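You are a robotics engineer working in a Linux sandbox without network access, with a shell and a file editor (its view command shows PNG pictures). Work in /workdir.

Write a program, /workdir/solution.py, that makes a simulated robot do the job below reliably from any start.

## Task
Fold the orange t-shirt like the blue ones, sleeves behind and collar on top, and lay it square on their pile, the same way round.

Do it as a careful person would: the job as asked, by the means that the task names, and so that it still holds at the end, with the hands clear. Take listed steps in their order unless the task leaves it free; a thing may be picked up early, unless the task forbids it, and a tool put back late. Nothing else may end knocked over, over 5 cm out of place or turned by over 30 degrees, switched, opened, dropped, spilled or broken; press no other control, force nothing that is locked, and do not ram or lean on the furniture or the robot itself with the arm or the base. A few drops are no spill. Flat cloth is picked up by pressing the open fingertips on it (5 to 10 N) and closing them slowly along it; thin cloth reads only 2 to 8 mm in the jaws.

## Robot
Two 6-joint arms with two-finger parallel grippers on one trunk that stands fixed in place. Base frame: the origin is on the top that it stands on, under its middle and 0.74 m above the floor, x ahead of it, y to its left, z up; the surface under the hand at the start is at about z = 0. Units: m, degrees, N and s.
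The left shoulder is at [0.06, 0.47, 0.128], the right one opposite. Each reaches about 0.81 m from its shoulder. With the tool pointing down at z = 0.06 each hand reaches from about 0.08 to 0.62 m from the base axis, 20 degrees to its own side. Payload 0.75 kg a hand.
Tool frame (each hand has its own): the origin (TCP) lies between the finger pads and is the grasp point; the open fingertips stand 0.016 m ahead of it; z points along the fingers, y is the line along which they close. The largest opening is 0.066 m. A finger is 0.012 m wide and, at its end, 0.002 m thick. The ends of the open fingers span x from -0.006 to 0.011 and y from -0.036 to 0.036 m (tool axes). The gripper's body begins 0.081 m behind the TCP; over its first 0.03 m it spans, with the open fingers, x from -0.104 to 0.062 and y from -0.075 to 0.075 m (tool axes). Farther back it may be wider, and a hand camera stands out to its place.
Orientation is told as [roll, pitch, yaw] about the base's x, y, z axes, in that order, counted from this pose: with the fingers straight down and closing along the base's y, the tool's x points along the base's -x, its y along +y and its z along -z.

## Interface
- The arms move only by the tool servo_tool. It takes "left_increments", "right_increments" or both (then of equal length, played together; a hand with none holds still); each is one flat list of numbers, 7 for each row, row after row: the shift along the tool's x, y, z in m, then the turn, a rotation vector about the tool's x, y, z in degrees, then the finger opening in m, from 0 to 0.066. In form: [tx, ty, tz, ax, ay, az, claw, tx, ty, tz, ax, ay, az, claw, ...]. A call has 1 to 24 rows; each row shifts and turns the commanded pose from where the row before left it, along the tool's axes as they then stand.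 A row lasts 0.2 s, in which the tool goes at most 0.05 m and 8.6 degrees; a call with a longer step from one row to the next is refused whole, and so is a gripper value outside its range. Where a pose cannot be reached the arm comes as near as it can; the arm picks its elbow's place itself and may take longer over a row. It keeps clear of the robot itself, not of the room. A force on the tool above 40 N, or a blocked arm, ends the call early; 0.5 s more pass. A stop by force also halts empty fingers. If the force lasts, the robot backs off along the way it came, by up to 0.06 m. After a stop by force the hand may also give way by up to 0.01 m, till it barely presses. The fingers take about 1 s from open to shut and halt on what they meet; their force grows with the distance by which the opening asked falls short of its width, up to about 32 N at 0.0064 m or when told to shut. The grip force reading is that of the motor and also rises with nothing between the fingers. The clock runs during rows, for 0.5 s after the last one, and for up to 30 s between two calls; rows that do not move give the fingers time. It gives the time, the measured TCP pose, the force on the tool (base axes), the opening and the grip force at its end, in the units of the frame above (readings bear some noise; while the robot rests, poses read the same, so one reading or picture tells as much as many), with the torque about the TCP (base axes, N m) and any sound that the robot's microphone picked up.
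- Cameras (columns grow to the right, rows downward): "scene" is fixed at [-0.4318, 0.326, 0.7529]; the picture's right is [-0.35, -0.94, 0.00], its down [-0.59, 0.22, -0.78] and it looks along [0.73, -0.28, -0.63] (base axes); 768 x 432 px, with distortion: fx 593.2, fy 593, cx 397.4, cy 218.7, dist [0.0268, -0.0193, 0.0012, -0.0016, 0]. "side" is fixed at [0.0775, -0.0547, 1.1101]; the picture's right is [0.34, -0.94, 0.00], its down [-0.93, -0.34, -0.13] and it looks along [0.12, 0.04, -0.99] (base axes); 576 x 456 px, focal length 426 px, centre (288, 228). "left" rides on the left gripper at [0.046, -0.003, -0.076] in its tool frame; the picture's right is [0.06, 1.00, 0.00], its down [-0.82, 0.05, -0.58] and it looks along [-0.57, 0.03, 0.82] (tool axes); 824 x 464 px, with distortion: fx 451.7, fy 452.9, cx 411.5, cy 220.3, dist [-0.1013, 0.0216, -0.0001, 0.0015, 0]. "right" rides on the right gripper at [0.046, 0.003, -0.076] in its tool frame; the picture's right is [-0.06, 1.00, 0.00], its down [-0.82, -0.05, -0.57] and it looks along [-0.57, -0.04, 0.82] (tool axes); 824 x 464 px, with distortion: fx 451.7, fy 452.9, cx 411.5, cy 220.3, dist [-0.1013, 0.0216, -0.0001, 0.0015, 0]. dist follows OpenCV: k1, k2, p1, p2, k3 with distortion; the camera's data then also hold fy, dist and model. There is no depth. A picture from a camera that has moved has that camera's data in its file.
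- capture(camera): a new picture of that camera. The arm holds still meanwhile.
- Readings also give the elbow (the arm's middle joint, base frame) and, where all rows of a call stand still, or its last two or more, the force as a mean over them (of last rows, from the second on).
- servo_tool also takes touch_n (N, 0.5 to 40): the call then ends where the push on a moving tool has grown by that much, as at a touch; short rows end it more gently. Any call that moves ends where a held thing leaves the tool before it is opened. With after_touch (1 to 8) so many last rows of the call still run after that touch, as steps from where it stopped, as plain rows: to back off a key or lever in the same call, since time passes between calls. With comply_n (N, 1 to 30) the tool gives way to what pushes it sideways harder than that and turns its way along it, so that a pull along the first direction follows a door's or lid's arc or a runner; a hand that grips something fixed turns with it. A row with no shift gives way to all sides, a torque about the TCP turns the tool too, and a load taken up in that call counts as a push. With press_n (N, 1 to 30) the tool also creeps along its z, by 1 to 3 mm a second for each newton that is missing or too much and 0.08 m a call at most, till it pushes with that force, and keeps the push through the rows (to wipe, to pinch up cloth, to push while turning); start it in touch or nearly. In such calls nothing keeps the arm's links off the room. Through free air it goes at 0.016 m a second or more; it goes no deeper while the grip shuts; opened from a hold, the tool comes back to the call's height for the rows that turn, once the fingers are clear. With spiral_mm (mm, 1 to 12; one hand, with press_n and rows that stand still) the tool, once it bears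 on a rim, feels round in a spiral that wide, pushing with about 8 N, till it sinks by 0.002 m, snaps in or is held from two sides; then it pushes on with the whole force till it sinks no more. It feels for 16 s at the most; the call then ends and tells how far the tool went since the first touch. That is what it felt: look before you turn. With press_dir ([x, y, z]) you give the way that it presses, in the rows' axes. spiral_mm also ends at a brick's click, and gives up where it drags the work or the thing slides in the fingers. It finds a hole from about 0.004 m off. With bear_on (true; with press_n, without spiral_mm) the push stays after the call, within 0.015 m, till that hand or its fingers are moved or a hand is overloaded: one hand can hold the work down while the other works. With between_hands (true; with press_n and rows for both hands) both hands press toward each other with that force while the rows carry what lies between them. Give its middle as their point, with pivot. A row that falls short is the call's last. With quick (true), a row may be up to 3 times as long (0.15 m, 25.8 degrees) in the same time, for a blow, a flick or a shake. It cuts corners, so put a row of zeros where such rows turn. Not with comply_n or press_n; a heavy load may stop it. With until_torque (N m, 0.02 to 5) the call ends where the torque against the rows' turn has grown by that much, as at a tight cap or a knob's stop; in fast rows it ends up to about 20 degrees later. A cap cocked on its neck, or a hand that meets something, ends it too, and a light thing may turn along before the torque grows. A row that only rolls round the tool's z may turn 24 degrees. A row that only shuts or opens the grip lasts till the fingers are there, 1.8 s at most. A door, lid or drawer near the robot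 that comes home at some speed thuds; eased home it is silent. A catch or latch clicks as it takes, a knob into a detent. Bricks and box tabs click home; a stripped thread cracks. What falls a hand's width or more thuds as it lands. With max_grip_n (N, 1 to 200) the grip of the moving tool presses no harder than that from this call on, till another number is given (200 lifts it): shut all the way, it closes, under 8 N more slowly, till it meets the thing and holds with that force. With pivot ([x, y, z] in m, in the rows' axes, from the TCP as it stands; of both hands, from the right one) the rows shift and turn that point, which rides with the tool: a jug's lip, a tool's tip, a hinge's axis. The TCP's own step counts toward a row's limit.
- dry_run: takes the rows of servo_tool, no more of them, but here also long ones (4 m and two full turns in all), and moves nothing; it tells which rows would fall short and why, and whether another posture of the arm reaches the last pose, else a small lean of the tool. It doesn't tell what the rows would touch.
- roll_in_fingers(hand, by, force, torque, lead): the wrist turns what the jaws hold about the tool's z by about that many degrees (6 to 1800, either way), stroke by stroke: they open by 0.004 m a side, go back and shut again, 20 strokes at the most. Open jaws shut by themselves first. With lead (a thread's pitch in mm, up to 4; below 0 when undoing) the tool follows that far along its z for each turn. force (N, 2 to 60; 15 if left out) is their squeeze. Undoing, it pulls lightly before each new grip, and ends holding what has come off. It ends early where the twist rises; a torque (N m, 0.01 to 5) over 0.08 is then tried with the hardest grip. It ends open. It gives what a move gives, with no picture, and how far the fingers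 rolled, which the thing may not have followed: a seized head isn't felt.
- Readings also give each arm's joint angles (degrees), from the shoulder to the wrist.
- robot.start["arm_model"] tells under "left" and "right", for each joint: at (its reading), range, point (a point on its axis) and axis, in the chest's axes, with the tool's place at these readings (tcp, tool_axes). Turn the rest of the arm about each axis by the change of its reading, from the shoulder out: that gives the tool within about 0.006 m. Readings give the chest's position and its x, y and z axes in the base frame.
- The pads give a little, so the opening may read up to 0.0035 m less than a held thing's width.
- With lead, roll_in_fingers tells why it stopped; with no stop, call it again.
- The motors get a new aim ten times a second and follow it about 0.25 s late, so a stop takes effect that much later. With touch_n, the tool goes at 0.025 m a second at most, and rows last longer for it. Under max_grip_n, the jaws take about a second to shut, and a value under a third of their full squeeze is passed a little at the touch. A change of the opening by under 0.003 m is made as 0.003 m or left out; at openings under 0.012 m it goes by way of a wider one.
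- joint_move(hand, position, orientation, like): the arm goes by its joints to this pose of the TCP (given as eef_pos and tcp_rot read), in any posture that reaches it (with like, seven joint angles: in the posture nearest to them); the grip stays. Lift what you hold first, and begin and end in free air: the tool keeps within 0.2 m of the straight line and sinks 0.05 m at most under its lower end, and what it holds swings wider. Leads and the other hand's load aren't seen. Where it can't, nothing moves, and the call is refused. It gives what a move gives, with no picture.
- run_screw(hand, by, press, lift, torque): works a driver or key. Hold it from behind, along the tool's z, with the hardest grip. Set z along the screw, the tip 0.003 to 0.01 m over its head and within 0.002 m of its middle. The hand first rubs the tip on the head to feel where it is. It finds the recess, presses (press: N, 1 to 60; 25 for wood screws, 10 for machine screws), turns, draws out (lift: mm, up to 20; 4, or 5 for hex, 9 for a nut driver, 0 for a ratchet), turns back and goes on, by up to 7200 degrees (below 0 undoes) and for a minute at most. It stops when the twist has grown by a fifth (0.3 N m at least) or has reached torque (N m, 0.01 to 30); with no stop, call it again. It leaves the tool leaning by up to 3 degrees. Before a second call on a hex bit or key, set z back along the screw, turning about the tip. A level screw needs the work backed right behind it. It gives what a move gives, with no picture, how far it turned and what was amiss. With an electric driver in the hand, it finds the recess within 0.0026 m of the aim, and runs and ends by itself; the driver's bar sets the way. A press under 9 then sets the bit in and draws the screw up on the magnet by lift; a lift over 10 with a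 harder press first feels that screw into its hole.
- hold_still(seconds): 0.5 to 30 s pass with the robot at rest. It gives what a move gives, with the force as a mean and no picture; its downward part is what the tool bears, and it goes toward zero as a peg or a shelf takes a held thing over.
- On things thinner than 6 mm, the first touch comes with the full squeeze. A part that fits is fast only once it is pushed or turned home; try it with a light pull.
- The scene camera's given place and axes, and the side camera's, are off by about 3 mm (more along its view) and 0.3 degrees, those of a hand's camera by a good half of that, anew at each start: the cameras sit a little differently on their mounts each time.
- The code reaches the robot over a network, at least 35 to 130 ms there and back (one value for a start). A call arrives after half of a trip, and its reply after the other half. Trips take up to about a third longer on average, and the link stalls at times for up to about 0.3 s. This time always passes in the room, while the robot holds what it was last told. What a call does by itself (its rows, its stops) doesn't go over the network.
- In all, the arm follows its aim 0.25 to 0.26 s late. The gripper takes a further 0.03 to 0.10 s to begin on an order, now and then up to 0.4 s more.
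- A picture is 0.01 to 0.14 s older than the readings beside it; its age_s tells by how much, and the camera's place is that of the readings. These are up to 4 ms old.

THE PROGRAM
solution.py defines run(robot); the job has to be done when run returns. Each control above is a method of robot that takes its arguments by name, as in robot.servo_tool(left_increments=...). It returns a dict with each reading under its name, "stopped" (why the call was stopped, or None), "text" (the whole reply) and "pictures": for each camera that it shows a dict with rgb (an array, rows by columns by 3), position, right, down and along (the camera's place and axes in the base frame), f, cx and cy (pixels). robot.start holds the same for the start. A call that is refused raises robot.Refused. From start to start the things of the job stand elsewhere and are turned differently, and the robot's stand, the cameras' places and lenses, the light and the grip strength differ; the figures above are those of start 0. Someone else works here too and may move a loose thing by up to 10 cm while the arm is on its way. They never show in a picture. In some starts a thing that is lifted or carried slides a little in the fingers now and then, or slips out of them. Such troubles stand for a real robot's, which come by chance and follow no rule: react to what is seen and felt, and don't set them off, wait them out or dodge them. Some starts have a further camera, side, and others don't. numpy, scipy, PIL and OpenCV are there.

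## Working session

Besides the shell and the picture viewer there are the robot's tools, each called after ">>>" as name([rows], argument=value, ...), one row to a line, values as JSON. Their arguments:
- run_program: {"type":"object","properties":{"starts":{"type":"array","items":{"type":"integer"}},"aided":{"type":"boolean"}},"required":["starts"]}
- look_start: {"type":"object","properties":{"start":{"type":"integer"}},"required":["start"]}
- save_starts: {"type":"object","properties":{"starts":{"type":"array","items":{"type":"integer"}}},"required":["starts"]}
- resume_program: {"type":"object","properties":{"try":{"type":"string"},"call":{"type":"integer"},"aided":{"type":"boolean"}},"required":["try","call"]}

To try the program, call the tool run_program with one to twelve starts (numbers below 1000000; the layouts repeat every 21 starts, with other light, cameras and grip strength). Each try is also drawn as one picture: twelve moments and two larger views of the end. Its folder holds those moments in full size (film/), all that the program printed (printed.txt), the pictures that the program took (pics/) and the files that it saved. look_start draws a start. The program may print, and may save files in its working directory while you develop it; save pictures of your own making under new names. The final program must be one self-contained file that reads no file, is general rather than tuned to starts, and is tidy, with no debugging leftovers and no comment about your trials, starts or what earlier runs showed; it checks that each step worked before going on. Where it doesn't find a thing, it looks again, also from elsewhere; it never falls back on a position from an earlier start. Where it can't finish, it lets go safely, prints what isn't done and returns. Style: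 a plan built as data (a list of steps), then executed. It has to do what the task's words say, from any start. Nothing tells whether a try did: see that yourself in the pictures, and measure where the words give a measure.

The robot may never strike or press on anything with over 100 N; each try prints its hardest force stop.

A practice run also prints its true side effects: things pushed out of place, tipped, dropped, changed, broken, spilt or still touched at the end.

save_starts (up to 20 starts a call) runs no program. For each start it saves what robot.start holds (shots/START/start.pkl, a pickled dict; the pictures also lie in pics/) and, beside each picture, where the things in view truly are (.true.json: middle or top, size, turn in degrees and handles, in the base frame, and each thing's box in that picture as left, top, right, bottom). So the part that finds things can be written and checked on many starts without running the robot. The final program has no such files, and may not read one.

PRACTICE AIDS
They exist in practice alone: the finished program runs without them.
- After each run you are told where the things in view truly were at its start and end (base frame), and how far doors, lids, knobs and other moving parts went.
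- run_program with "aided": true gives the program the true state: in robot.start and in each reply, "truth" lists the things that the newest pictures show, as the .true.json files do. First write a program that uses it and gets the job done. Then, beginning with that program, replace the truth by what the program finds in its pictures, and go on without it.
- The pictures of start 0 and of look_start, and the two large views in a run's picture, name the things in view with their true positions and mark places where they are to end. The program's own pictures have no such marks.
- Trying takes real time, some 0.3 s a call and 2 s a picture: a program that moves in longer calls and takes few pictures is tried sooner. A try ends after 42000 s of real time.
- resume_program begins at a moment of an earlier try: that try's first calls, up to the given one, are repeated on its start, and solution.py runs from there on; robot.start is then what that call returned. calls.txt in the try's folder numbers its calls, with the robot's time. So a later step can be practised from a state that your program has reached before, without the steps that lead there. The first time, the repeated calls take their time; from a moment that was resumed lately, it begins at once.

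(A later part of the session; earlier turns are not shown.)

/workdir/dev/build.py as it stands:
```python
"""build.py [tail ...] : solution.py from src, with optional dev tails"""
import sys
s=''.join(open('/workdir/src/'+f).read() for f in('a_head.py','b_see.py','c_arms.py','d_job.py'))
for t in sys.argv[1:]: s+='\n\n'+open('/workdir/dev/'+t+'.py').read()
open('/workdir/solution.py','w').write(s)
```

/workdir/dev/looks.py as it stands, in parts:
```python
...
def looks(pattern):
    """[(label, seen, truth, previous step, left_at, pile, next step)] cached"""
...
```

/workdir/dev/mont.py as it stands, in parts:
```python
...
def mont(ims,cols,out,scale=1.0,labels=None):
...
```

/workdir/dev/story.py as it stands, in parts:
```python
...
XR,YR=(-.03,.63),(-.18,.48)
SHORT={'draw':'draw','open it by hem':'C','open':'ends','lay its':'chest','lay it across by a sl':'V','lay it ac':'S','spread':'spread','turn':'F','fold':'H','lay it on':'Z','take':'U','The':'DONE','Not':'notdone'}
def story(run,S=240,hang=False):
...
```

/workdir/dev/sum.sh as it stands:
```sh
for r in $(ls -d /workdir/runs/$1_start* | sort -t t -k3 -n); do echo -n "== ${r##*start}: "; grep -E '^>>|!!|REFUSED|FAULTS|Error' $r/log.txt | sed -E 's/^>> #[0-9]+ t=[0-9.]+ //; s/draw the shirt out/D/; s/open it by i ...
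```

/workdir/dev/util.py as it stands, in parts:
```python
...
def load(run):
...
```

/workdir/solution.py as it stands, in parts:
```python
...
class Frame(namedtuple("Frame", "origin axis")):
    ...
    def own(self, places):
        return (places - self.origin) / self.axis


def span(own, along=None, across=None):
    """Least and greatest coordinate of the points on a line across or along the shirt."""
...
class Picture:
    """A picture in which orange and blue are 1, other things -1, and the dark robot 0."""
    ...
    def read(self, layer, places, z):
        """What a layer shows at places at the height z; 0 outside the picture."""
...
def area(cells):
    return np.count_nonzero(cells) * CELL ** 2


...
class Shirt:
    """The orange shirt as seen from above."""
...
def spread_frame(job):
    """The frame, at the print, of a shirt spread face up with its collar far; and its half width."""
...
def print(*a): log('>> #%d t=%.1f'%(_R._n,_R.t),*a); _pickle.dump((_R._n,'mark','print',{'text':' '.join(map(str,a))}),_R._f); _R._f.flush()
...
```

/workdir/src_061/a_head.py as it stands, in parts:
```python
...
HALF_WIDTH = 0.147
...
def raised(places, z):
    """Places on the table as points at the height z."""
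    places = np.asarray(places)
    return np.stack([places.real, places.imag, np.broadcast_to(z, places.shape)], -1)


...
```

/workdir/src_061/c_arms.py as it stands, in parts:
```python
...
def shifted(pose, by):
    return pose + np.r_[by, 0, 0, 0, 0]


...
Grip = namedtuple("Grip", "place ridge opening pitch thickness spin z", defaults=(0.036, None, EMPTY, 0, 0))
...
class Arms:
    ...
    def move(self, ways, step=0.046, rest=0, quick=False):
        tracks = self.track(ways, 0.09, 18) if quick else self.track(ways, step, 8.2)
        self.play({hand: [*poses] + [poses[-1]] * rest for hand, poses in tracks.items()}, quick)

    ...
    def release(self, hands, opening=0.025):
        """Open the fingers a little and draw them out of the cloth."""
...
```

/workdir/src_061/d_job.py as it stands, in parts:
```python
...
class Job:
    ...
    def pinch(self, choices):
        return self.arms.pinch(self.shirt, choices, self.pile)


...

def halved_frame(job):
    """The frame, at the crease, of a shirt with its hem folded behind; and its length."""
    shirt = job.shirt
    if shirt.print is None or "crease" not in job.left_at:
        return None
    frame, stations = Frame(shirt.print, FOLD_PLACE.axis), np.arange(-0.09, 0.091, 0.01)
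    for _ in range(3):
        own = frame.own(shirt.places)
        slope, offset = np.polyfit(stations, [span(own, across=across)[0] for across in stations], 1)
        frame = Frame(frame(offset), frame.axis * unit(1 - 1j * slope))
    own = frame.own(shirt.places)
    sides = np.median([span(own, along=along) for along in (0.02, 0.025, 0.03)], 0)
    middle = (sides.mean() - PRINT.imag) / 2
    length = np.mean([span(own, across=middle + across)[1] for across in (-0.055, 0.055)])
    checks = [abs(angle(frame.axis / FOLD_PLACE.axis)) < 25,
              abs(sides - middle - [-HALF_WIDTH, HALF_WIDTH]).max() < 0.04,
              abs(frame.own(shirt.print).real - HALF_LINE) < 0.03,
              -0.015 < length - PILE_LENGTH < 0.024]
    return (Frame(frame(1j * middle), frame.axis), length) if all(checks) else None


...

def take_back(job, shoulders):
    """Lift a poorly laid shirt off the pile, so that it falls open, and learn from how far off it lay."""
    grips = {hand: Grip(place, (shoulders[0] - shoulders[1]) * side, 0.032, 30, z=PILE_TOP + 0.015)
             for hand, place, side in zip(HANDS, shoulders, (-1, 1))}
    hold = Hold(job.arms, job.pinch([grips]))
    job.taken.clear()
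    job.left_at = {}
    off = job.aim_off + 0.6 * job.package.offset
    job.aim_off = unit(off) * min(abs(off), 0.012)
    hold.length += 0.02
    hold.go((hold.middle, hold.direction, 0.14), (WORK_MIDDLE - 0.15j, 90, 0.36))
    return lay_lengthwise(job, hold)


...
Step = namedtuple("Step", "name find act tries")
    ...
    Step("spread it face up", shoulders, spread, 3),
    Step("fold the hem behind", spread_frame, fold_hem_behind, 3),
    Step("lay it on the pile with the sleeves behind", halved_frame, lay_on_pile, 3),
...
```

View /workdir/view/a.png

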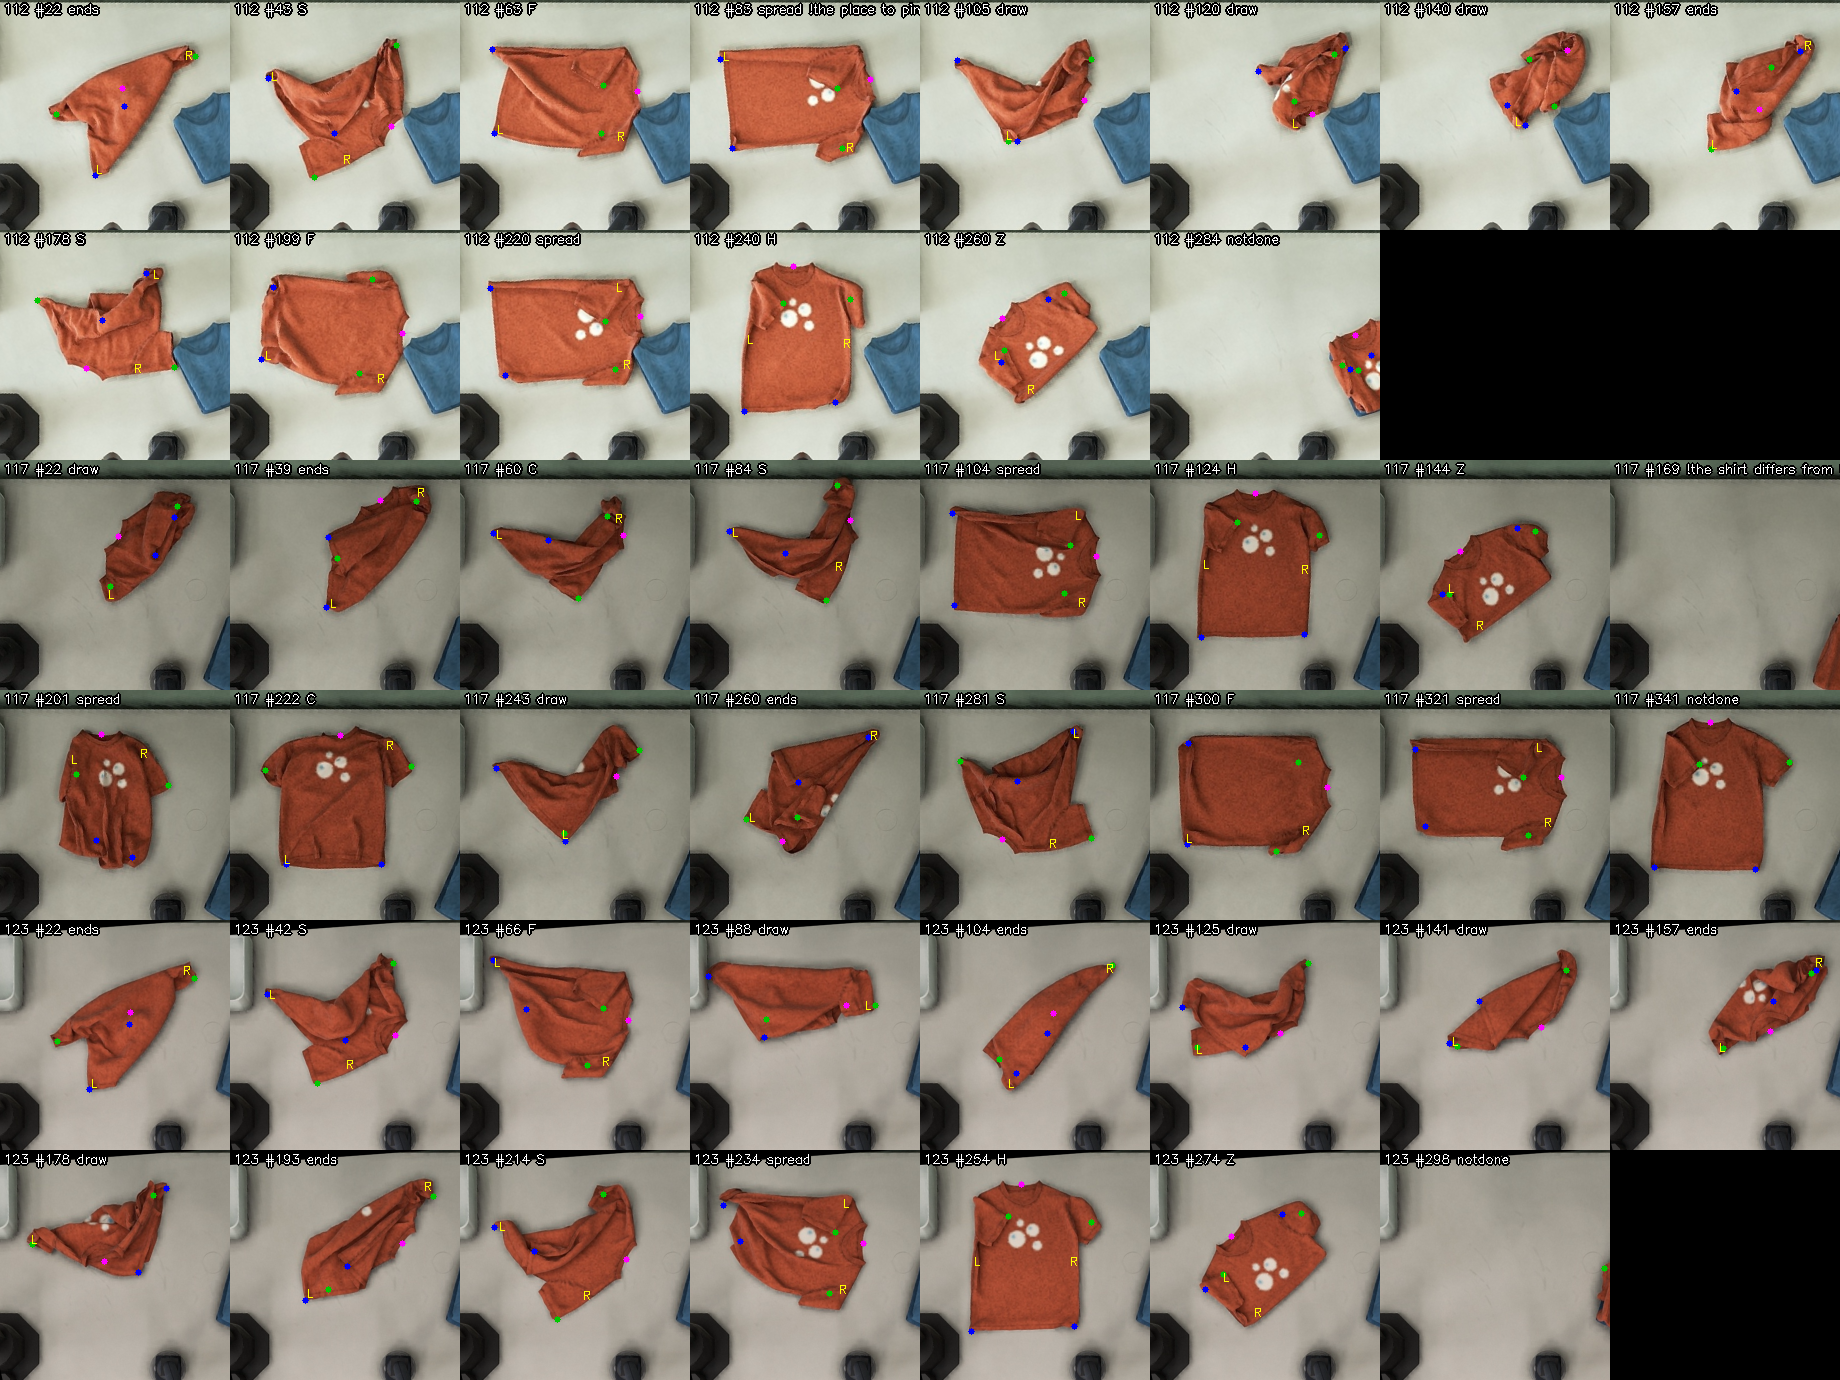

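View /workdir/view/c.png

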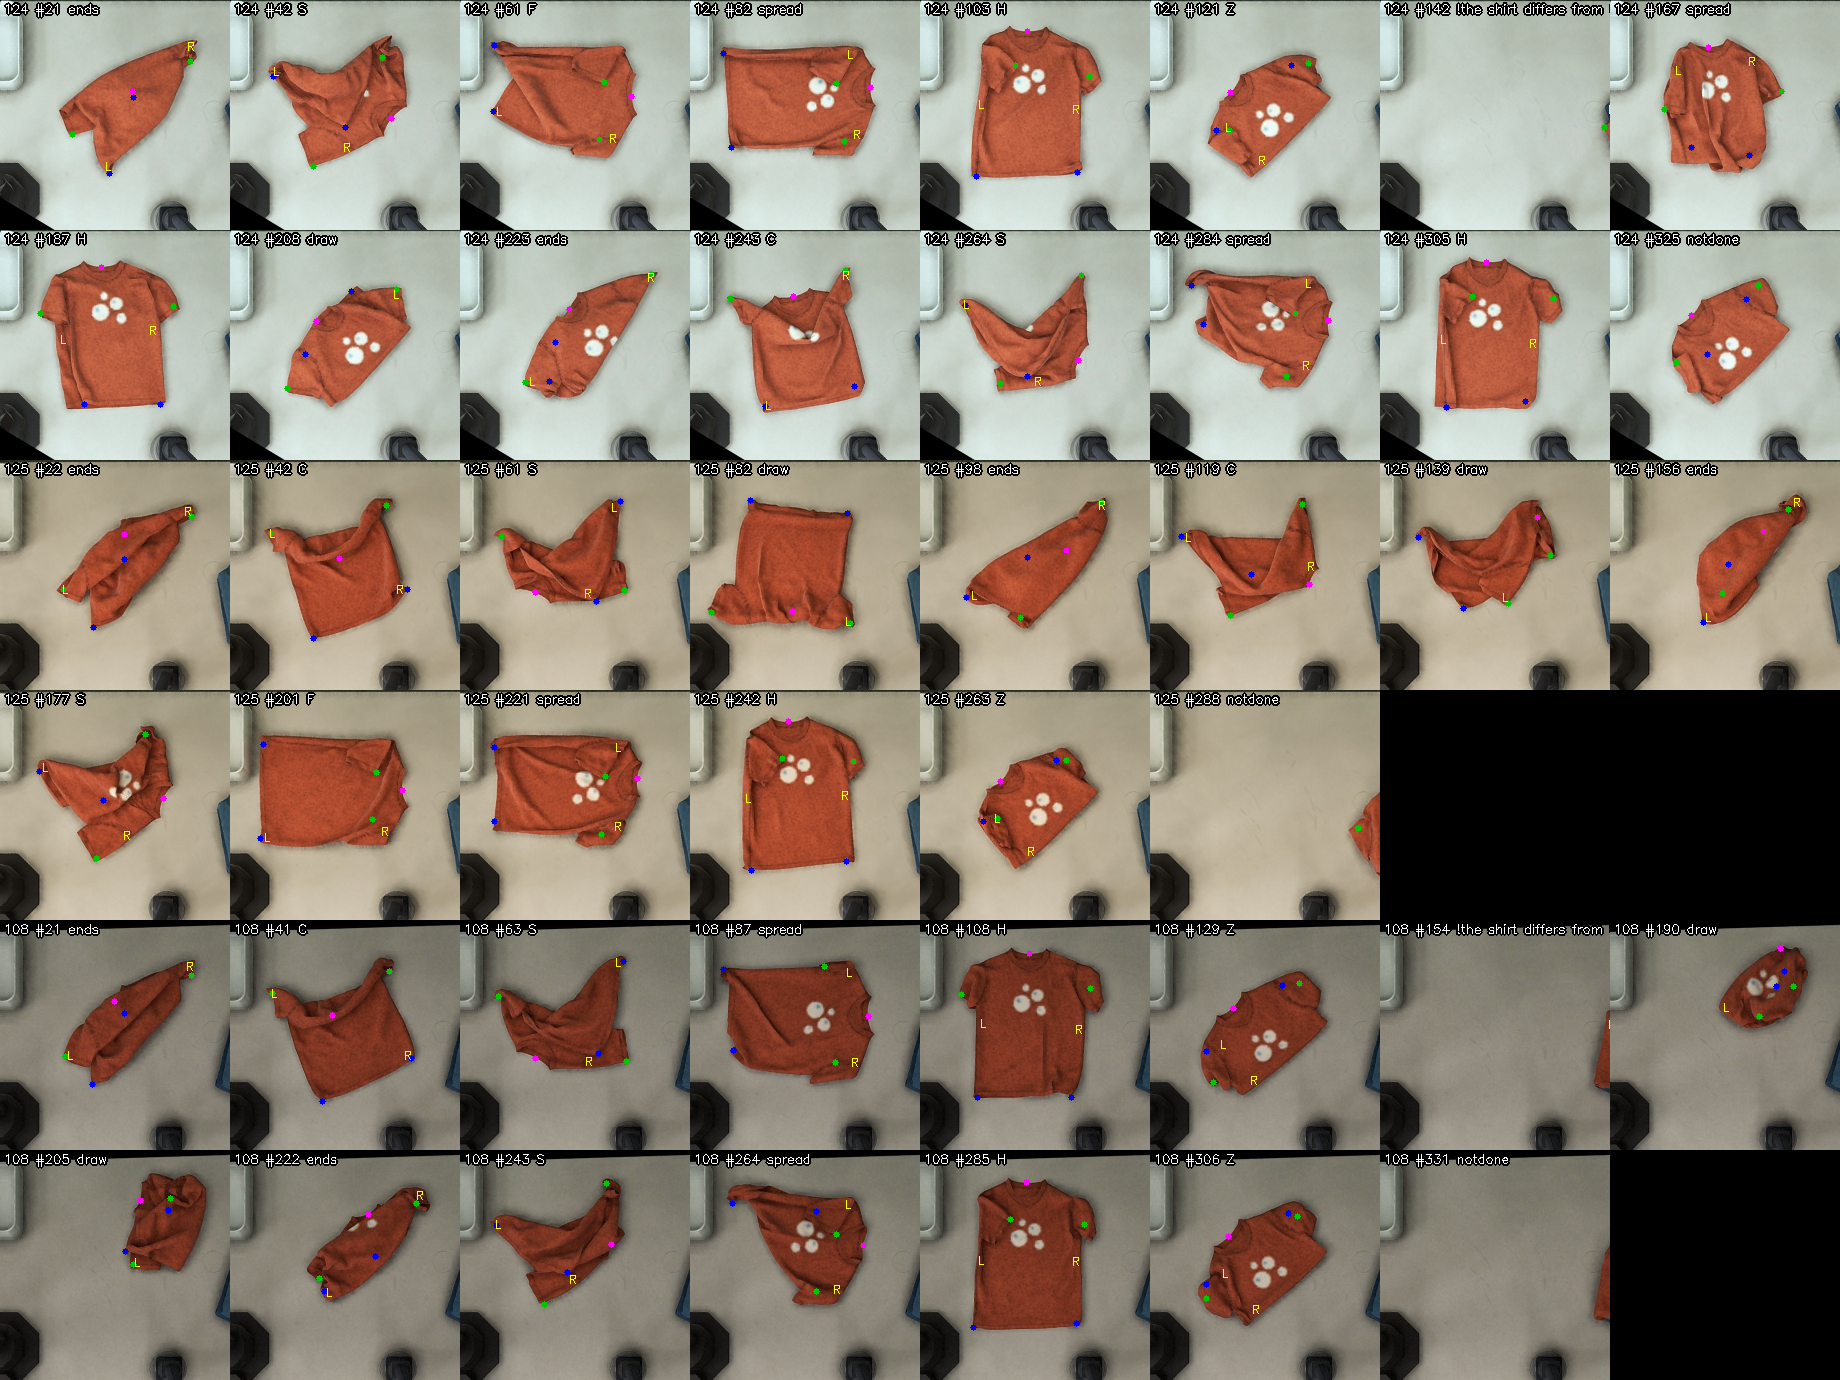

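```bash
cd /workdir; cat dev/piles.py dev/pk.py dev/t16.py dev/looks.py; python3 dev/piles.py; ls runs | cut -d_ -f1 | uniq -c | awk '{printf "%s:%s ",$2,$1}'
```

```text
import json,glob,numpy as np
np.set_printoptions(precision=3,suppress=True,linewidth=200)
rows=[]
for d in sorted(glob.glob('shots/*'),key=lambda s:(int(s.split('/')[1])%21,int(s.split('/')[1]))):
    T={}
    for f in glob.glob(d+'/pics/*.true.json'):
        for o in json.load(open(f))['things']:
            k=o['name']+('T' if 'blue' in o['name'] and o['centre'][2]>.02 else ''); T[k]=o
    p=T['folded blue t-shirtT']; c=np.array(p['centre'][:2]); a=np.radians(p['yaw']+90); u=np.array([np.cos(a),np.sin(a)]); v=np.array([-u[1],u[0]])
    FL=c+.105*u+.07*v; NL=c-.115*u+.07*v; NR=c-.115*u-.07*v
    b=T.get('shallow washing basket',{}).get('centre',[0,0,0])
    n=int(d.split('/')[1])
    print('%7d %2d'%(n,n%21),c,round(np.degrees(a)),p['size'],'FL',FL,'r=%.2f'%np.hypot(*(FL-[.06,.47])),'NL',NL,'r=%.2f'%np.hypot(*(NL-[.06,.47])),'rNR=%.2f'%np.hypot(*(NR-[.06,-.47])),'heap',T['orange t-shirt']['centre'][:2],'basket',b[:2])
"""cache of package pictures"""
import sys,glob,os; sys.path.insert(0,'/workdir/dev')
from util import *
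def packages(run):
    f=run+'/packs.pkl'
    if os.path.exists(f): return pickle.load(open(f,'rb'))
    last={}; out=[]; lab=run.split('/')[-1].replace('_start',':')
    for n,name,kw,d in load(run):
        if name!='mark': last.update(d.get('pictures') or {}); continue
        if kw=='end' or kw=='look' and 'package' in d.get('left_at',{}):
            p=d.get('pile_now'); true=p and (complex(*p['centre'][:2]),np.exp(1j*np.radians(p['yaw']+90)))
            if not(true or d.get('pile')): continue
            out.append(dict(label=lab,n=n,pics=dict(last),pile=d.get('pile') or true,true=true,truth=d['truth_now'],seen=d.get('seen')))
    pickle.dump(out,open(f,'wb')); return out
def allp(pats): return [p for a in pats for r in sorted(glob.glob('/workdir/runs/'+a+'*')) if os.path.exists(r+'/log.pkl') for p in packages(r)]
from looks import *
import solution as S, types
for l in sum([looks(a) for a in sys.argv[1:]],[]):
    if not l['prev'].startswith(('open','lay it ac','spread','!','turn')): continue
    t=l['truth']; sh=S.Shirt(l['seen']/100.); C=np.array([c[0]+1j*c[1] for c in t['own_corners']])
    job=types.SimpleNamespace(shirt=sh,left_at=l.get('left_at',{}),draws=0,missed=[])
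    s='%-7s %-6s'%(l['label'],l['prev'][:6]); nm=lambda r:','.join('%s%d'%('hhss'[abs(C-p).argmin()],1000*abs(C-p).min()) for p in r)
    for k,f in (('C',S.diagonals),('S',S.open_sides),('F',S.side_to_turn)):
        r=f(job)
        if r: s+=' %s(%s)'%(k,nm(r[0]))
    if S.shoulders(job): s+=' P'
    if S.spread_frame(job): s+=' H'
    print(s,end=' | ')
import sys,glob,os; sys.path.insert(0,'/workdir/dev'); sys.path.insert(0,'/workdir')
from util import *
def looks(pattern):
    """[(label, seen, truth, previous step, left_at, pile, next step)] cached"""
    out=[]
    for run in sorted(glob.glob('/workdir/runs/'+pattern)):
        c=run+'/looks.pkl'
        if not os.path.exists(c):
            L=[]; prev=''
            for n,name,kw,d in load(run):
                if name!='mark': continue
                if kw=='print':
                    if not d['text'].startswith(' '): prev=d['text']; L[-1]['next']=prev
                    else: prev='!'+prev
                if kw=='look': L.append(dict(label='%s#%d'%(run.split('start')[-1],n),seen=d['seen'],truth=d['truth_now'],prev=prev,left_at=d['left_at'],pile=d['pile'],next=''))
            pickle.dump(L,open(c,'wb'))
        out+=pickle.load(open(c,'rb'))
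    return out
def draw(S,sh,l,marks=(),size=200,text=''):
    im=np.full(S.CELLS+(3,),200,np.uint8); im[abs(sh.seen)<.5]=120; im[sh.seen>.5]=(60,110,220)
    px=lambda p:(int(round((p-S.CORNER).imag/S.CELL)),int(round((p-S.CORNER).real/S.CELL)))
    t=l['truth']
    if t:
        for p,c in zip(t['own_corners']+[t['neck']],[(255,0,0),(255,0,0),(0,200,0),(0,200,0),(255,0,255)]): cv2.circle(im,px(p[0]+1j*p[1]),4,c,-1)
    for m,c in marks:
        m=np.atleast_1d(m)
        if len(m)==1: cv2.circle(im,px(m[0]),7,c,2)
        else: cv2.polylines(im,[np.array([px(p) for p in m])],False,c,2)
    im=cv2.resize(im[25:345,170:490][::-1,::-1],(size,size),interpolation=cv2.INTER_AREA)
    cv2.putText(im,l['label'],(2,11),0,.4,(0,0,0),1); cv2.putText(im,text,(2,size-4),0,.4,(0,0,0),1); return im
      0  0 [ 0.259 -0.218] -17 [0.189, 0.229, 0.021] FL [ 0.38  -0.182] r=0.73 NL [ 0.169 -0.117] r=0.60 rNR=0.23 heap [0.158, 0.187] basket [0.48, 0.65]
     21  0 [ 0.259 -0.218] -17 [0.189, 0.229, 0.021] FL [ 0.38  -0.182] r=0.73 NL [ 0.169 -0.117] r=0.60 rNR=0.23 heap [0.158, 0.187] basket [0.48, 0.65]
     42  0 [ 0.259 -0.218] -17 [0.189, 0.229, 0.021] FL [ 0.38  -0.182] r=0.73 NL [ 0.169 -0.117] r=0.60 rNR=0.23 heap [0.158, 0.187] basket [0.48, 0.65]
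  50001  0 [ 0.259 -0.218] -17 [0.189, 0.229, 0.021] FL [ 0.38  -0.182] r=0.73 NL [ 0.169 -0.117] r=0.60 rNR=0.23 heap [0.158, 0.187] basket [0, 0]
 333333  0 [ 0.259 -0.218] -17 [0.189, 0.229, 0.021] FL [ 0.38  -0.182] r=0.73 NL [ 0.169 -0.117] r=0.60 rNR=0.23 heap [0.158, 0.187] basket [0.48, 0.65]
 999999  0 [ 0.259 -0.218] -17 [0.189, 0.229, 0.021] FL [ 0.38  -0.182] r=0.73 NL [ 0.169 -0.117] r=0.60 rNR=0.23 heap [0.158, 0.187] basket [0.48, 0.65]
      1  1 [ 0.073 -0.228] 15 [0.189, 0.229, 0.021] FL [ 0.156 -0.133] r=0.61 NL [-0.056 -0.19 ] r=0.67 rNR=0.17 heap [0.12, 0.149] basket [0.43, 0.6]
     22  1 [ 0.073 -0.228] 15 [0.189, 0.229, 0.021] FL [ 0.156 -0.133] r=0.61 NL [-0.056 -0.19 ] r=0.67 rNR=0.17 heap [0.12, 0.149] basket [0.43, 0.6]
      2  2 [ 0.207 -0.188] -6 [0.189, 0.229, 0.021] FL [ 0.319 -0.129] r=0.65 NL [ 0.1   -0.106] r=0.58 rNR=0.23 heap [0.147, 0.06] basket [0.43, 0.6]
     23  2 [ 0.207 -0.188] -6 [0.189, 0.229, 0.021] FL [ 0.319 -0.129] r=0.65 NL [ 0.1   -0.106] r=0.58 rNR=0.23 heap [0.147, 0.06] basket [0.43, 0.6]
 250007  2 [ 0.207 -0.188] -6 [0.189, 0.229, 0.021] FL [ 0.319 -0.129] r=0.65 NL [ 0.1   -0.106] r=0.58 rNR=0.23 heap [0.147, 0.06] basket [0.43, 0.6]
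 812345  2 [ 0.207 -0.188] -6 [0.189, 0.229, 0.021] FL [ 0.319 -0.129] r=0.65 NL [ 0.1   -0.106] r=0.58 rNR=0.23 heap [0.147, 0.06] basket [0.43, 0.6]
      3  3 [ 0.233 -0.251] -14 [0.189, 0.229, 0.021] FL [ 0.352 -0.208] r=0.74 NL [ 0.138 -0.155] r=0.63 rNR=0.18 heap [0.219, 0.025] basket [0.48, 0.55]
 654321  3 [ 0.233 -0.251] -14 [0.189, 0.229, 0.021] FL [ 0.352 -0.208] r=0.74 NL [ 0.138 -0.155] r=0.63 rNR=0.18 heap [0.219, 0.025] basket [0, 0]
      4  4 [ 0.099 -0.216] -17 [0.189, 0.229, 0.021] FL [ 0.22 -0.18] r=0.67 NL [ 0.009 -0.115] r=0.59 rNR=0.24 heap [0.069, 0.162] basket [0, 0]
 900001  4 [ 0.099 -0.216] -17 [0.189, 0.229, 0.021] FL [ 0.22 -0.18] r=0.67 NL [ 0.009 -0.115] r=0.59 rNR=0.24 heap [0.069, 0.162] basket [0.43, 0.65]
      5  5 [ 0.24  -0.265] 0 [0.189, 0.229, 0.021] FL [ 0.345 -0.195] r=0.72 NL [ 0.125 -0.195] r=0.67 rNR=0.15 heap [0.237, 0.173] basket [0.48, 0.65]
    257  5 [ 0.24  -0.265] 0 [0.189, 0.229, 0.021] FL [ 0.345 -0.195] r=0.72 NL [ 0.125 -0.195] r=0.67 rNR=0.15 heap [0.237, 0.173] basket [0.48, 0.65]
   2504  5 [ 0.24  -0.265] 0 [0.189, 0.229, 0.021] FL [ 0.345 -0.195] r=0.72 NL [ 0.125 -0.195] r=0.67 rNR=0.15 heap [0.237, 0.173] basket [0.48, 0.65]
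 700019  5 [ 0.24  -0.265] 0 [0.189, 0.229, 0.021] FL [ 0.345 -0.195] r=0.72 NL [ 0.125 -0.195] r=0.67 rNR=0.15 heap [0.237, 0.173] basket [0.48, 0.65]
      6  6 [ 0.156 -0.177] -7 [0.189, 0.229, 0.021] FL [ 0.269 -0.12 ] r=0.63 NL [ 0.05  -0.094] r=0.56 rNR=0.24 heap [0.232, 0.161] basket [0.48, 0.6]
      7  7 [ 0.24  -0.138] 26 [0.189, 0.229, 0.021] FL [ 0.304 -0.029] r=0.56 NL [ 0.106 -0.125] r=0.60 rNR=0.24 heap [0.158, 0.177] basket [0.48, 0.65]
   7777  7 [ 0.24  -0.138] 26 [0.189, 0.229, 0.021] FL [ 0.304 -0.029] r=0.56 NL [ 0.106 -0.125] r=0.60 rNR=0.24 heap [0.158, 0.177] basket [0, 0]
 500500  7 [ 0.24  -0.138] 26 [0.189, 0.229, 0.021] FL [ 0.304 -0.029] r=0.56 NL [ 0.106 -0.125] r=0.60 rNR=0.24 heap [0.158, 0.177] basket [0, 0]
 950950  7 [ 0.24  -0.138] 26 [0.189, 0.229, 0.021] FL [ 0.304 -0.029] r=0.56 NL [ 0.106 -0.125] r=0.60 rNR=0.24 heap [0.158, 0.177] basket [0.48, 0.65]
      8  8 [ 0.199 -0.216] 28 [0.189, 0.229, 0.021] FL [ 0.259 -0.105] r=0.61 NL [ 0.065 -0.208] r=0.68 rNR=0.16 heap [0.148, 0.184] basket [0, 0]
      9  9 [ 0.192 -0.201] -18 [0.189, 0.229, 0.021] FL [ 0.313 -0.167] r=0.69 NL [ 0.104 -0.099] r=0.57 rNR=0.24 heap [0.23, 0.156] basket [0.48, 0.65]
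  99990  9 [ 0.192 -0.201] -18 [0.189, 0.229, 0.021] FL [ 0.313 -0.167] r=0.69 NL [ 0.104 -0.099] r=0.57 rNR=0.24 heap [0.23, 0.156] basket [0, 0]
     10 10 [ 0.252 -0.206] 1 [0.189, 0.229, 0.021] FL [ 0.356 -0.134] r=0.67 NL [ 0.136 -0.138] r=0.61 rNR=0.21 heap [0.168, 0.085] basket [0.48, 0.6]
    388 10 [ 0.252 -0.206] 1 [0.189, 0.229, 0.021] FL [ 0.356 -0.134] r=0.67 NL [ 0.136 -0.138] r=0.61 rNR=0.21 heap [0.168, 0.085] basket [0.48, 0.6]
     11 11 [ 0.254 -0.226] -25 [0.189, 0.229, 0.021] FL [ 0.379 -0.207] r=0.75 NL [ 0.179 -0.114] r=0.60 rNR=0.24 heap [0.162, 0.073] basket [0, 0]
     12 12 [ 0.071 -0.226] -21 [0.189, 0.229, 0.021] FL [ 0.194 -0.198] r=0.68 NL [-0.011 -0.119] r=0.59 rNR=0.25 heap [0.187, 0.094] basket [0.43, 0.6]
     13 13 [ 0.179 -0.214] -27 [0.189, 0.229, 0.021] FL [ 0.304 -0.199] r=0.71 NL [ 0.108 -0.099] r=0.57 rNR=0.25 heap [0.134, 0.122] basket [0.43, 0.65]
     14 14 [ 0.151 -0.202] 27 [0.189, 0.229, 0.021] FL [ 0.213 -0.092] r=0.58 NL [ 0.017 -0.192] r=0.66 rNR=0.15 heap [0.112, 0.142] basket [0.43, 0.6]
 480011 14 [ 0.151 -0.202] 27 [0.189, 0.229, 0.021] FL [ 0.213 -0.092] r=0.58 NL [ 0.017 -0.192] r=0.66 rNR=0.15 heap [0.112, 0.142] basket [0, 0]
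     15 15 [ 0.165 -0.236] 4 [0.189, 0.229, 0.021] FL [ 0.265 -0.159] r=0.66 NL [ 0.045 -0.174] r=0.64 rNR=0.16 heap [0.167, 0.049] basket [0.43, 0.6]
     16 16 [ 0.151 -0.214] 31 [0.189, 0.229, 0.021] FL [ 0.205 -0.1  ] r=0.59 NL [ 0.016 -0.213] r=0.68 rNR=0.14 heap [0.173, 0.164] basket [0.48, 0.65]
   1003 16 [ 0.151 -0.214] 31 [0.189, 0.229, 0.021] FL [ 0.205 -0.1  ] r=0.59 NL [ 0.016 -0.213] r=0.68 rNR=0.14 heap [0.173, 0.164] basket [0.48, 0.65]
     17 17 [ 0.108 -0.205] 8 [0.189, 0.229, 0.021] FL [ 0.202 -0.121] r=0.61 NL [-0.016 -0.152] r=0.63 rNR=0.19 heap [0.182, 0.132] basket [0.43, 0.6]
    101 17 [ 0.108 -0.205] 8 [0.189, 0.229, 0.021] FL [ 0.202 -0.121] r=0.61 NL [-0.016 -0.152] r=0.63 rNR=0.19 heap [0.182, 0.132] basket [0.43, 0.6]
     18 18 [ 0.22  -0.255] -15 [0.189, 0.229, 0.021] FL [ 0.34  -0.215] r=0.74 NL [ 0.127 -0.158] r=0.63 rNR=0.18 heap [0.245, 0.071] basket [0.48, 0.55]
  12345 18 [ 0.22  -0.255] -15 [0.189, 0.229, 0.021] FL [ 0.34  -0.215] r=0.74 NL [ 0.127 -0.158] r=0.63 rNR=0.18 heap [0.245, 0.071] basket [0, 0]
 123456 18 [ 0.22  -0.255] -15 [0.189, 0.229, 0.021] FL [ 0.34  -0.215] r=0.74 NL [ 0.127 -0.158] r=0.63 rNR=0.18 heap [0.245, 0.071] basket [0.48, 0.55]
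     19 19 [ 0.266 -0.271] 17 [0.189, 0.229, 0.021] FL [ 0.346 -0.173] r=0.70 NL [ 0.136 -0.238] r=0.71 rNR=0.15 heap [0.213, 0.08] basket [0, 0]
     20 20 [ 0.222 -0.246] 9 [0.189, 0.229, 0.021] FL [ 0.315 -0.16 ] r=0.68 NL [ 0.097 -0.195] r=0.67 rNR=0.15 heap [0.228, 0.053] basket [0.48, 0.55]
003:1 004:3 005:12 007:12 008:1 009:1 010:1 011:1 012:1 013:1 014:1 015:1 016:1 017:1 018:1 019:1 020:1 021:1 022:1 023:1 024:1 025:1 026:1 027:1 028:1 029:1 030:1 031:1 032:1 033:1 034:1 035:1 036:12 037:12 038:12 039:1 040:1 041:1 042:1 043:1 044:1 045:1 046:1 047:1 048:1 049:1 050:1 051:1 052:12 053:1 054:1 055:1 056:1 057:1 058:1 059:1 060:1 061:12 
```

```bash
cd /workdir/dev; cat > t27.py <<'E'
from looks import *
import solution as S, types
for l in sum([looks(a) for a in sys.argv[1:]],[]):
    if not l['prev'].startswith(('spread','take')) or l['seen'].shape!=S.CELLS: continue
    t=l['truth']; sh=S.Shirt(l['seen']/100.); C=np.array([c[0]+1j*c[1] for c in t['own_corners']])
    job=types.SimpleNamespace(shirt=sh,left_at=l.get('left_at',{}),draws=0,missed=[])
    r=S.spread_frame(job)
    if not r: print(l['label'],l['prev'][:6],'no frame; print',S.area(sh.white)/S.PRINT_AREA); continue
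    f,hw=r; own=f.own(sh.places); cu=sorted(f.own(C[2:]),key=lambda p:-p.imag)
    z=[c[2] for c in t['own_corners'][2:]]
    print('%-8s hw %.3f'%(l['label'],hw),'left',np.round([1e3*S.span(own,along=a)[1] for a in(-.08,-.04,-.02,0,.02,.04,.06,.08,.1)]),'cuffs',np.round(np.array(cu)*1e3),z,'neck',np.round(1e3*f.own(complex(*t['neck'][:2]))),'print %.2f'%(S.area(sh.white)/S.PRINT_AREA))
E
python3 t27.py '061*' '052*' '060*' '038*'
```

```text
105#139  hw 0.158 left [159. 158. 189. 179. 176. 174. 169. 167. 154.] cuffs [19.+128.j 21.-205.j] [0.003, 0.001] neck (139+7j) print 1.10
108#108  hw 0.154 left [157. 159. 187. 212. 209. 204. 198. 187. 156.] cuffs [ 7.+205.j 49.-163.j] [0.001, 0.001] neck (136+19j) print 0.95
108#285  hw 0.153 left [148. 145. 145. 143. 142. 142. 140. 140. 148.] cuffs [48. +55.j 36.-160.j] [0.007, 0.02] neck (152+10j) print 0.92
110#106  hw 0.153 left [156. 157. 184. 211. 232. 224. 209. 190. 163.] cuffs [32.+224.j 42.-197.j] [0.001, 0.004] neck (144-2j) print 1.01
111#280  hw 0.157 left [158. 156. 153. 147. 143. 139. 135. 130. 117.] cuffs [-3. +47.j 54.-202.j] [0.012, 0.012] neck (131+16j) print 1.08
112#240  hw 0.156 left [153. 146. 143. 140. 138. 141. 138. 135. 135.] cuffs [36. +45.j 55.-146.j] [0.001, 0.007] neck (144+22j) print 1.00
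116#310  hw 0.156 left [155. 154. 155. 153. 154. 154. 153. 154. 157.] cuffs [23. +86.j 44.-163.j] [0.001, 0.02] neck (142+17j) print 1.02
117#124  hw 0.159 left [157. 153. 152. 149. 150. 151. 152. 153. 150.] cuffs [54. +59.j 27.-180.j] [0.001, 0.011] neck (138+12j) print 0.94
117#201 take i no frame; print 0.7629268292682926
117#222 spread no frame; print 0.8985365853658536
117#341  hw 0.158 left [149. 145. 146. 144. 141. 140. 137. 139. 136.] cuffs [28. +39.j 51.-219.j] [0.001, 0.016] neck (150+14j) print 0.91
121#102  hw 0.157 left [159. 160. 201. 215. 218. 213. 202. 184. 151.] cuffs [13.+210.j 58.-181.j] [0.006, 0.004] neck (144+10j) print 0.93
123#254  hw 0.155 left [152. 148. 146. 144. 144. 144. 144. 144. 148.] cuffs [59. +50.j 39.-188.j] [0.001, 0.008] neck (149+13j) print 1.00
124#103  hw 0.153 left [148. 144. 141. 140. 139. 138. 141. 141. 140.] cuffs [44. +43.j 24.-170.j] [0.001, 0.005] neck (142+16j) print 0.98
124#167 take i no frame; print 0.8624390243902438
124#187  hw 0.146 left [149. 147. 157. 185. 185. 177. 167. 155. 145.] cuffs [ 10.+186.j -11.-195.j] [0.001, 0.009] neck (123-2j) print 1.00
124#305  hw 0.145 left [145. 144. 143. 144. 143. 142. 142. 143. 144.] cuffs [56. +49.j 59.-183.j] [0.001, 0.01] neck (155+15j) print 0.99
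125#242  hw 0.156 left [153. 152. 151. 148. 145. 143. 140. 137. 134.] cuffs [39. +36.j 23.-166.j] [0.005, 0.006] neck (144+15j) print 0.95
64#163   hw 0.158 left [157. 154. 154. 149. 153. 153. 152. 156. 156.] cuffs [63.+70.j 68.-74.j] [0.001, 0.019] neck (146-0j) print 0.99
66#145   hw 0.155 left [159. 207. 222. 231. 218. 204. 191. 186. 175.] cuffs [-11.+189.j  55.-145.j] [0.001, 0.02] neck (130+22j) print 1.02
68#85 spread no frame; print 0.9170731707317072
68#203 spread no frame; print 1.012682926829268
75#104   hw 0.158 left [157. 156. 155. 153. 154. 155. 153. 160. 154.] cuffs [54. +65.j 53.-173.j] [0.001, 0.019] neck (139+13j) print 1.00
77#86 spread no frame; print 0.6048780487804878
77#107 spread no frame; print 0.9434146341463414
81#128   hw 0.156 left [159. 160. 201. 205. 215. 212. 208. 198. 171.] cuffs [31.+212.j 54.-166.j] [0.001, 0.001] neck (143+10j) print 0.99
82#170 spread no frame; print 0.9726829268292683
82#267 spread no frame; print 1.0360975609756098
72#27 take i no frame; print 1.0204878048780488
72#47 spread no frame; print 1.0370731707317071
33#87 spread no frame; print 0.9365853658536584
34#144   hw 0.156 left [158. 159. 184. 190. 201. 209. 206. 190. 167.] cuffs [13.+195.j 23.-196.j] [0.001, 0.002] neck (137+1j) print 0.94
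36#120   hw 0.153 left [153. 177. 188. 195. 201. 202. 192. 171. 134.] cuffs [17.+176.j 37.-197.j] [0.001, 0.001] neck (128+2j) print 0.99
37#121 spread no frame; print 1.0087804878048778
38#173   hw 0.154 left [158. 159. 188. 210. 215. 206. 196. 181. 161.] cuffs [14.+209.j 34.-151.j] [0.001, 0.001] neck (137+13j) print 1.04
39#181   hw 0.156 left [158. 158. 158. 183. 182. 181. 176. 171. 166.] cuffs [39.+134.j 15.-197.j] [0.009, 0.007] neck (156+3j) print 1.01
40#180   hw 0.155 left [155. 154. 170. 175. 177. 169. 162. 156. 141.] cuffs [31.+149.j 22.-199.j] [0.001, 0.011] neck (136+1j) print 0.89
47#119   hw 0.157 left [158. 158. 202. 208. 202. 196. 184. 172. 157.] cuffs [20.+175.j 40.-179.j] [0.001, 0.001] neck (140-7j) print 1.02
49#180 spread no frame; print 0.873170731707317
```

```bash
cd /workdir/dev; cat > t28.py <<'E'
from looks import *
import solution as S, types
want={'061_start108':[285],'061_start111':[280],'061_start112':[240],'061_start116':[310],'061_start117':[124,341],'061_start123':[254],'061_start124':[103,305],'061_start125':[242],'052_start64':[163],'052_start75':[104]}
ims=[];labs=[];keep=[]
for r,ns in want.items():
    last={}
    for n,name,kw,d in load('/workdir/runs/'+r):
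        if name!='mark': last.update(d.get('pictures') or {}); continue
        if kw=='look' and n in ns:
            sh=S.Shirt(d['seen']/100.); f,hw=S.spread_frame(types.SimpleNamespace(shirt=sh))
            pic=S.Picture(last['side']); a=np.arange(.17,-.11,-.0008)[:,None]; b=np.arange(.22,-.06,-.0008)[None]
            im=np.stack([pic.read(last['side']['rgb'][...,k].astype(np.float32),f(a+1j*b),.008) for k in (2,1,0)],-1)
            im=np.clip(im*200/np.median(im[150:250,120:180,2]),0,255).astype(np.uint8)
            px=lambda p:(int((.22-p.imag)/.0008),int((.17-p.real)/.0008))
            for A in (-.05,0,.05,.1):
                for B in (.05,.1,.15): cv2.circle(im,px(A+1j*B),1,(255,255,0),-1)
            ims.append(im); labs.append(r[-3:]+'#%d'%n); keep.append((labs[-1],last['side'],tuple(f)))
mont(ims,4,'/workdir/view/b.png',1,labs); pickle.dump(keep,open('sleeves.pkl','wb'))
E
python3 t28.py
```

```text
(no output)
```

View /workdir/view/b.png

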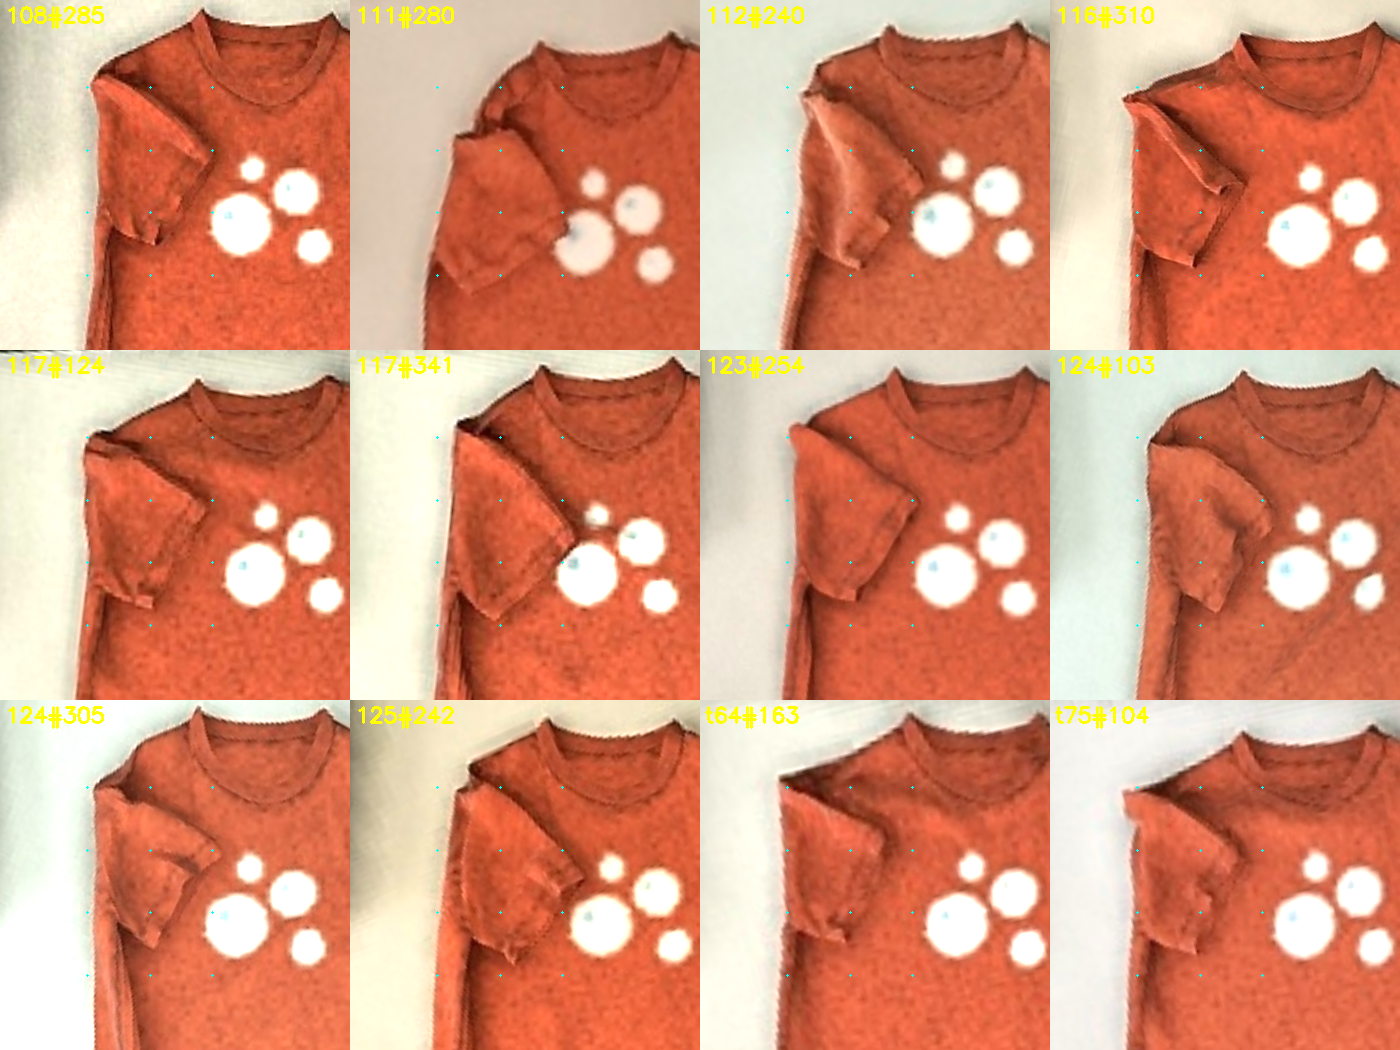

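```bash
cd /workdir; sed -n 98,106p runs/061_start124/calls.txt; grep -n "look\|pile" runs/061_start124/log.txt | sed -n 9,14p
python3 - <<'E'
import sys; sys.path.insert(0,'dev'); from ed import *
sub('d_job.py','''def halved_frame(job):''','''def sleeve_is_out(job, frame):
    own = frame.own(job.shirt.places)
    return max(span(own, along=along)[1] for along in (0, 0.02, 0.04)) > HALF_WIDTH + 0.018


def sleeve_on_chest(job):
    """The frame of a spread shirt whose left sleeve doesn't show beside it."""
    found = spread_frame(job)
    return found[0] if found and not sleeve_is_out(job, found[0]) else None


def ready_to_fold(job):
    found = spread_frame(job)
    return found if found and sleeve_is_out(job, found[0]) else None


def halved_frame(job):''')
sub('d_job.py','''def take_back(job, shoulders):''','''def turn_sleeve_out(job, frame):
    arms = job.arms
    job.pinch([{"left": Grip(frame(0.03 + 0.1j), frame.axis, 0.022)}])
    arms.move({"left": [shifted(arms.sent["left"], raised(frame.axis * way, z))
                        for way, z in ((0.005 + 0.02j, 0.025), (0.01 + 0.07j, 0.025), (0.005 + 0.108j, -0.002))]}, step=0.03)
    arms.release(["left"])
    return job.left_at


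def take_back(job, shoulders):''')
sub('d_job.py','''    Step("fold the hem behind", spread_frame,''','''    Step("turn the sleeve off the chest", sleeve_on_chest, turn_sleeve_out, 3),
    Step("fold the hem behind", ready_to_fold,''')
E
sed -i "1s/.*/RS=dict(steps=1,left_at={'neck':.535+.18j},draws=0)/" dev/rs.py
sed -i "s/'turn':'F'/'turn it':'F','turn the':'V'/" dev/story.py; sed -i 's/s\/lay it across by a sleeve\/V\//s\/turn the sleeve off the chest\/V\//' dev/sum.sh
python3 dev/build.py tail; python3 dev/fake2.py | grep -E '>>|Error|Trace' | head; python3 dev/build.py tail rs
```

```text
98 134.4 s capture
99 136.9 s servo_tool
100 138.5 s servo_tool
101 141.0 s servo_tool
102 141.0 s capture
103 141.1 s capture
104 141.4 s dry_run
105 141.5 s dry_run
106 144.5 s servo_tool
49:#82 t=110.5 real=1123 look top 0.034 open 0.79
50:    pile (0.26-0.267j) 17.0 True err (-4+6j) -0.0
63:#103 t=141.0 real=1381 look top 0.031 open 0.85
64:    pile (0.26-0.266j) 17.0 True err (-4+6j) -0.0
77:#121 t=162.3 real=1547 look top 0.031 open 0.49
78:    pile (0.26-0.266j) 16.9 True err (-4+6j) -0.1
>> #5 t=1.3 draw the shirt out
>> #19 t=20.5 open it by its ends
>> #37 t=37.5 lay it across by a shoulder
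>> #55 t=55.5 turn it over
>> #76 t=81.1 open it by hem and sleeve
>> #94 t=98.5 draw the shirt out
>> #108 t=116.9 draw the shirt out
>> #129 t=139.8 draw the shirt out
>> #150 t=162.7 draw the shirt out
>> #171 t=185.6 draw the shirt out
```

>>> resume_program(try="061_start124", call=101, aided=true)

```text
start 124: the program ran to its end; ended at 157 s after 16 calls; force stops 0; side effects: none; picture: runs/062_start124/film.png
truly, at the start (base frame, m): orange t-shirt middle [0.213, 0.08, 0.028], its own corners (two of the hem, then the upper outer ends) [[0.17, 0.053, 0.002], [0.194, 0.11, 0.002], [0.157, 0.133, 0.01], [0.224, 0.012, 0.001]], the middle of its top edge [0.274, 0.096, 0.016], 20% lying open; shallow washing basket middle [0.48, 0.55, 0.03], turned -90.0 degrees; folded blue t-shirt middle [0.266, -0.271, 0.031], turned -73.0 degrees; folded blue t-shirt middle [0.264, -0.264, 0.01], turned -76.0 degrees
truly, at the end (base frame, m): orange t-shirt middle [0.354, 0.189, 0.005], its own corners (two of the hem, then the upper outer ends) [[0.13, 0.337, 0.008], [0.145, 0.046, 0.016], [0.428, -0.004, 0.001], [0.405, 0.323, 0.02]], the middle of its top edge [0.548, 0.197, 0.002], 89% lying open; shallow washing basket middle [0.48, 0.55, 0.03], turned -90.0 degrees; folded blue t-shirt middle [0.266, -0.271, 0.031], turned -73.0 degrees; folded blue t-shirt middle [0.264, -0.264, 0.01], turned -76.0 degrees
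```

```bash
cd /workdir; cat runs/062_start124/log.txt; cd dev; python3 story.py ../view/a.png 2 600 062_start124
```

```text
#2 t=141.0 real=713 look top 0.031 open 0.85
    pile (0.26-0.266j) 16.9 True err (-5+6j) -0.1
>> #2 t=141.0 turn the sleeve off the chest
    shift (-4+4j) agree 0.99
#8 t=147.3 real=725 grips top 0.03 open 0.84
    press #8 t=147.3 left [0.43  0.267 0.004] [-0.  0. 26.] err [ 0. -1. 10.] F [-0.1, -1.0, 10.4] op 0.0216 0.1
#16 t=157.0 real=819 look top 0.041 open 0.89
    pile (0.26-0.266j) 17.0 True err (-4+6j) 0.0
```

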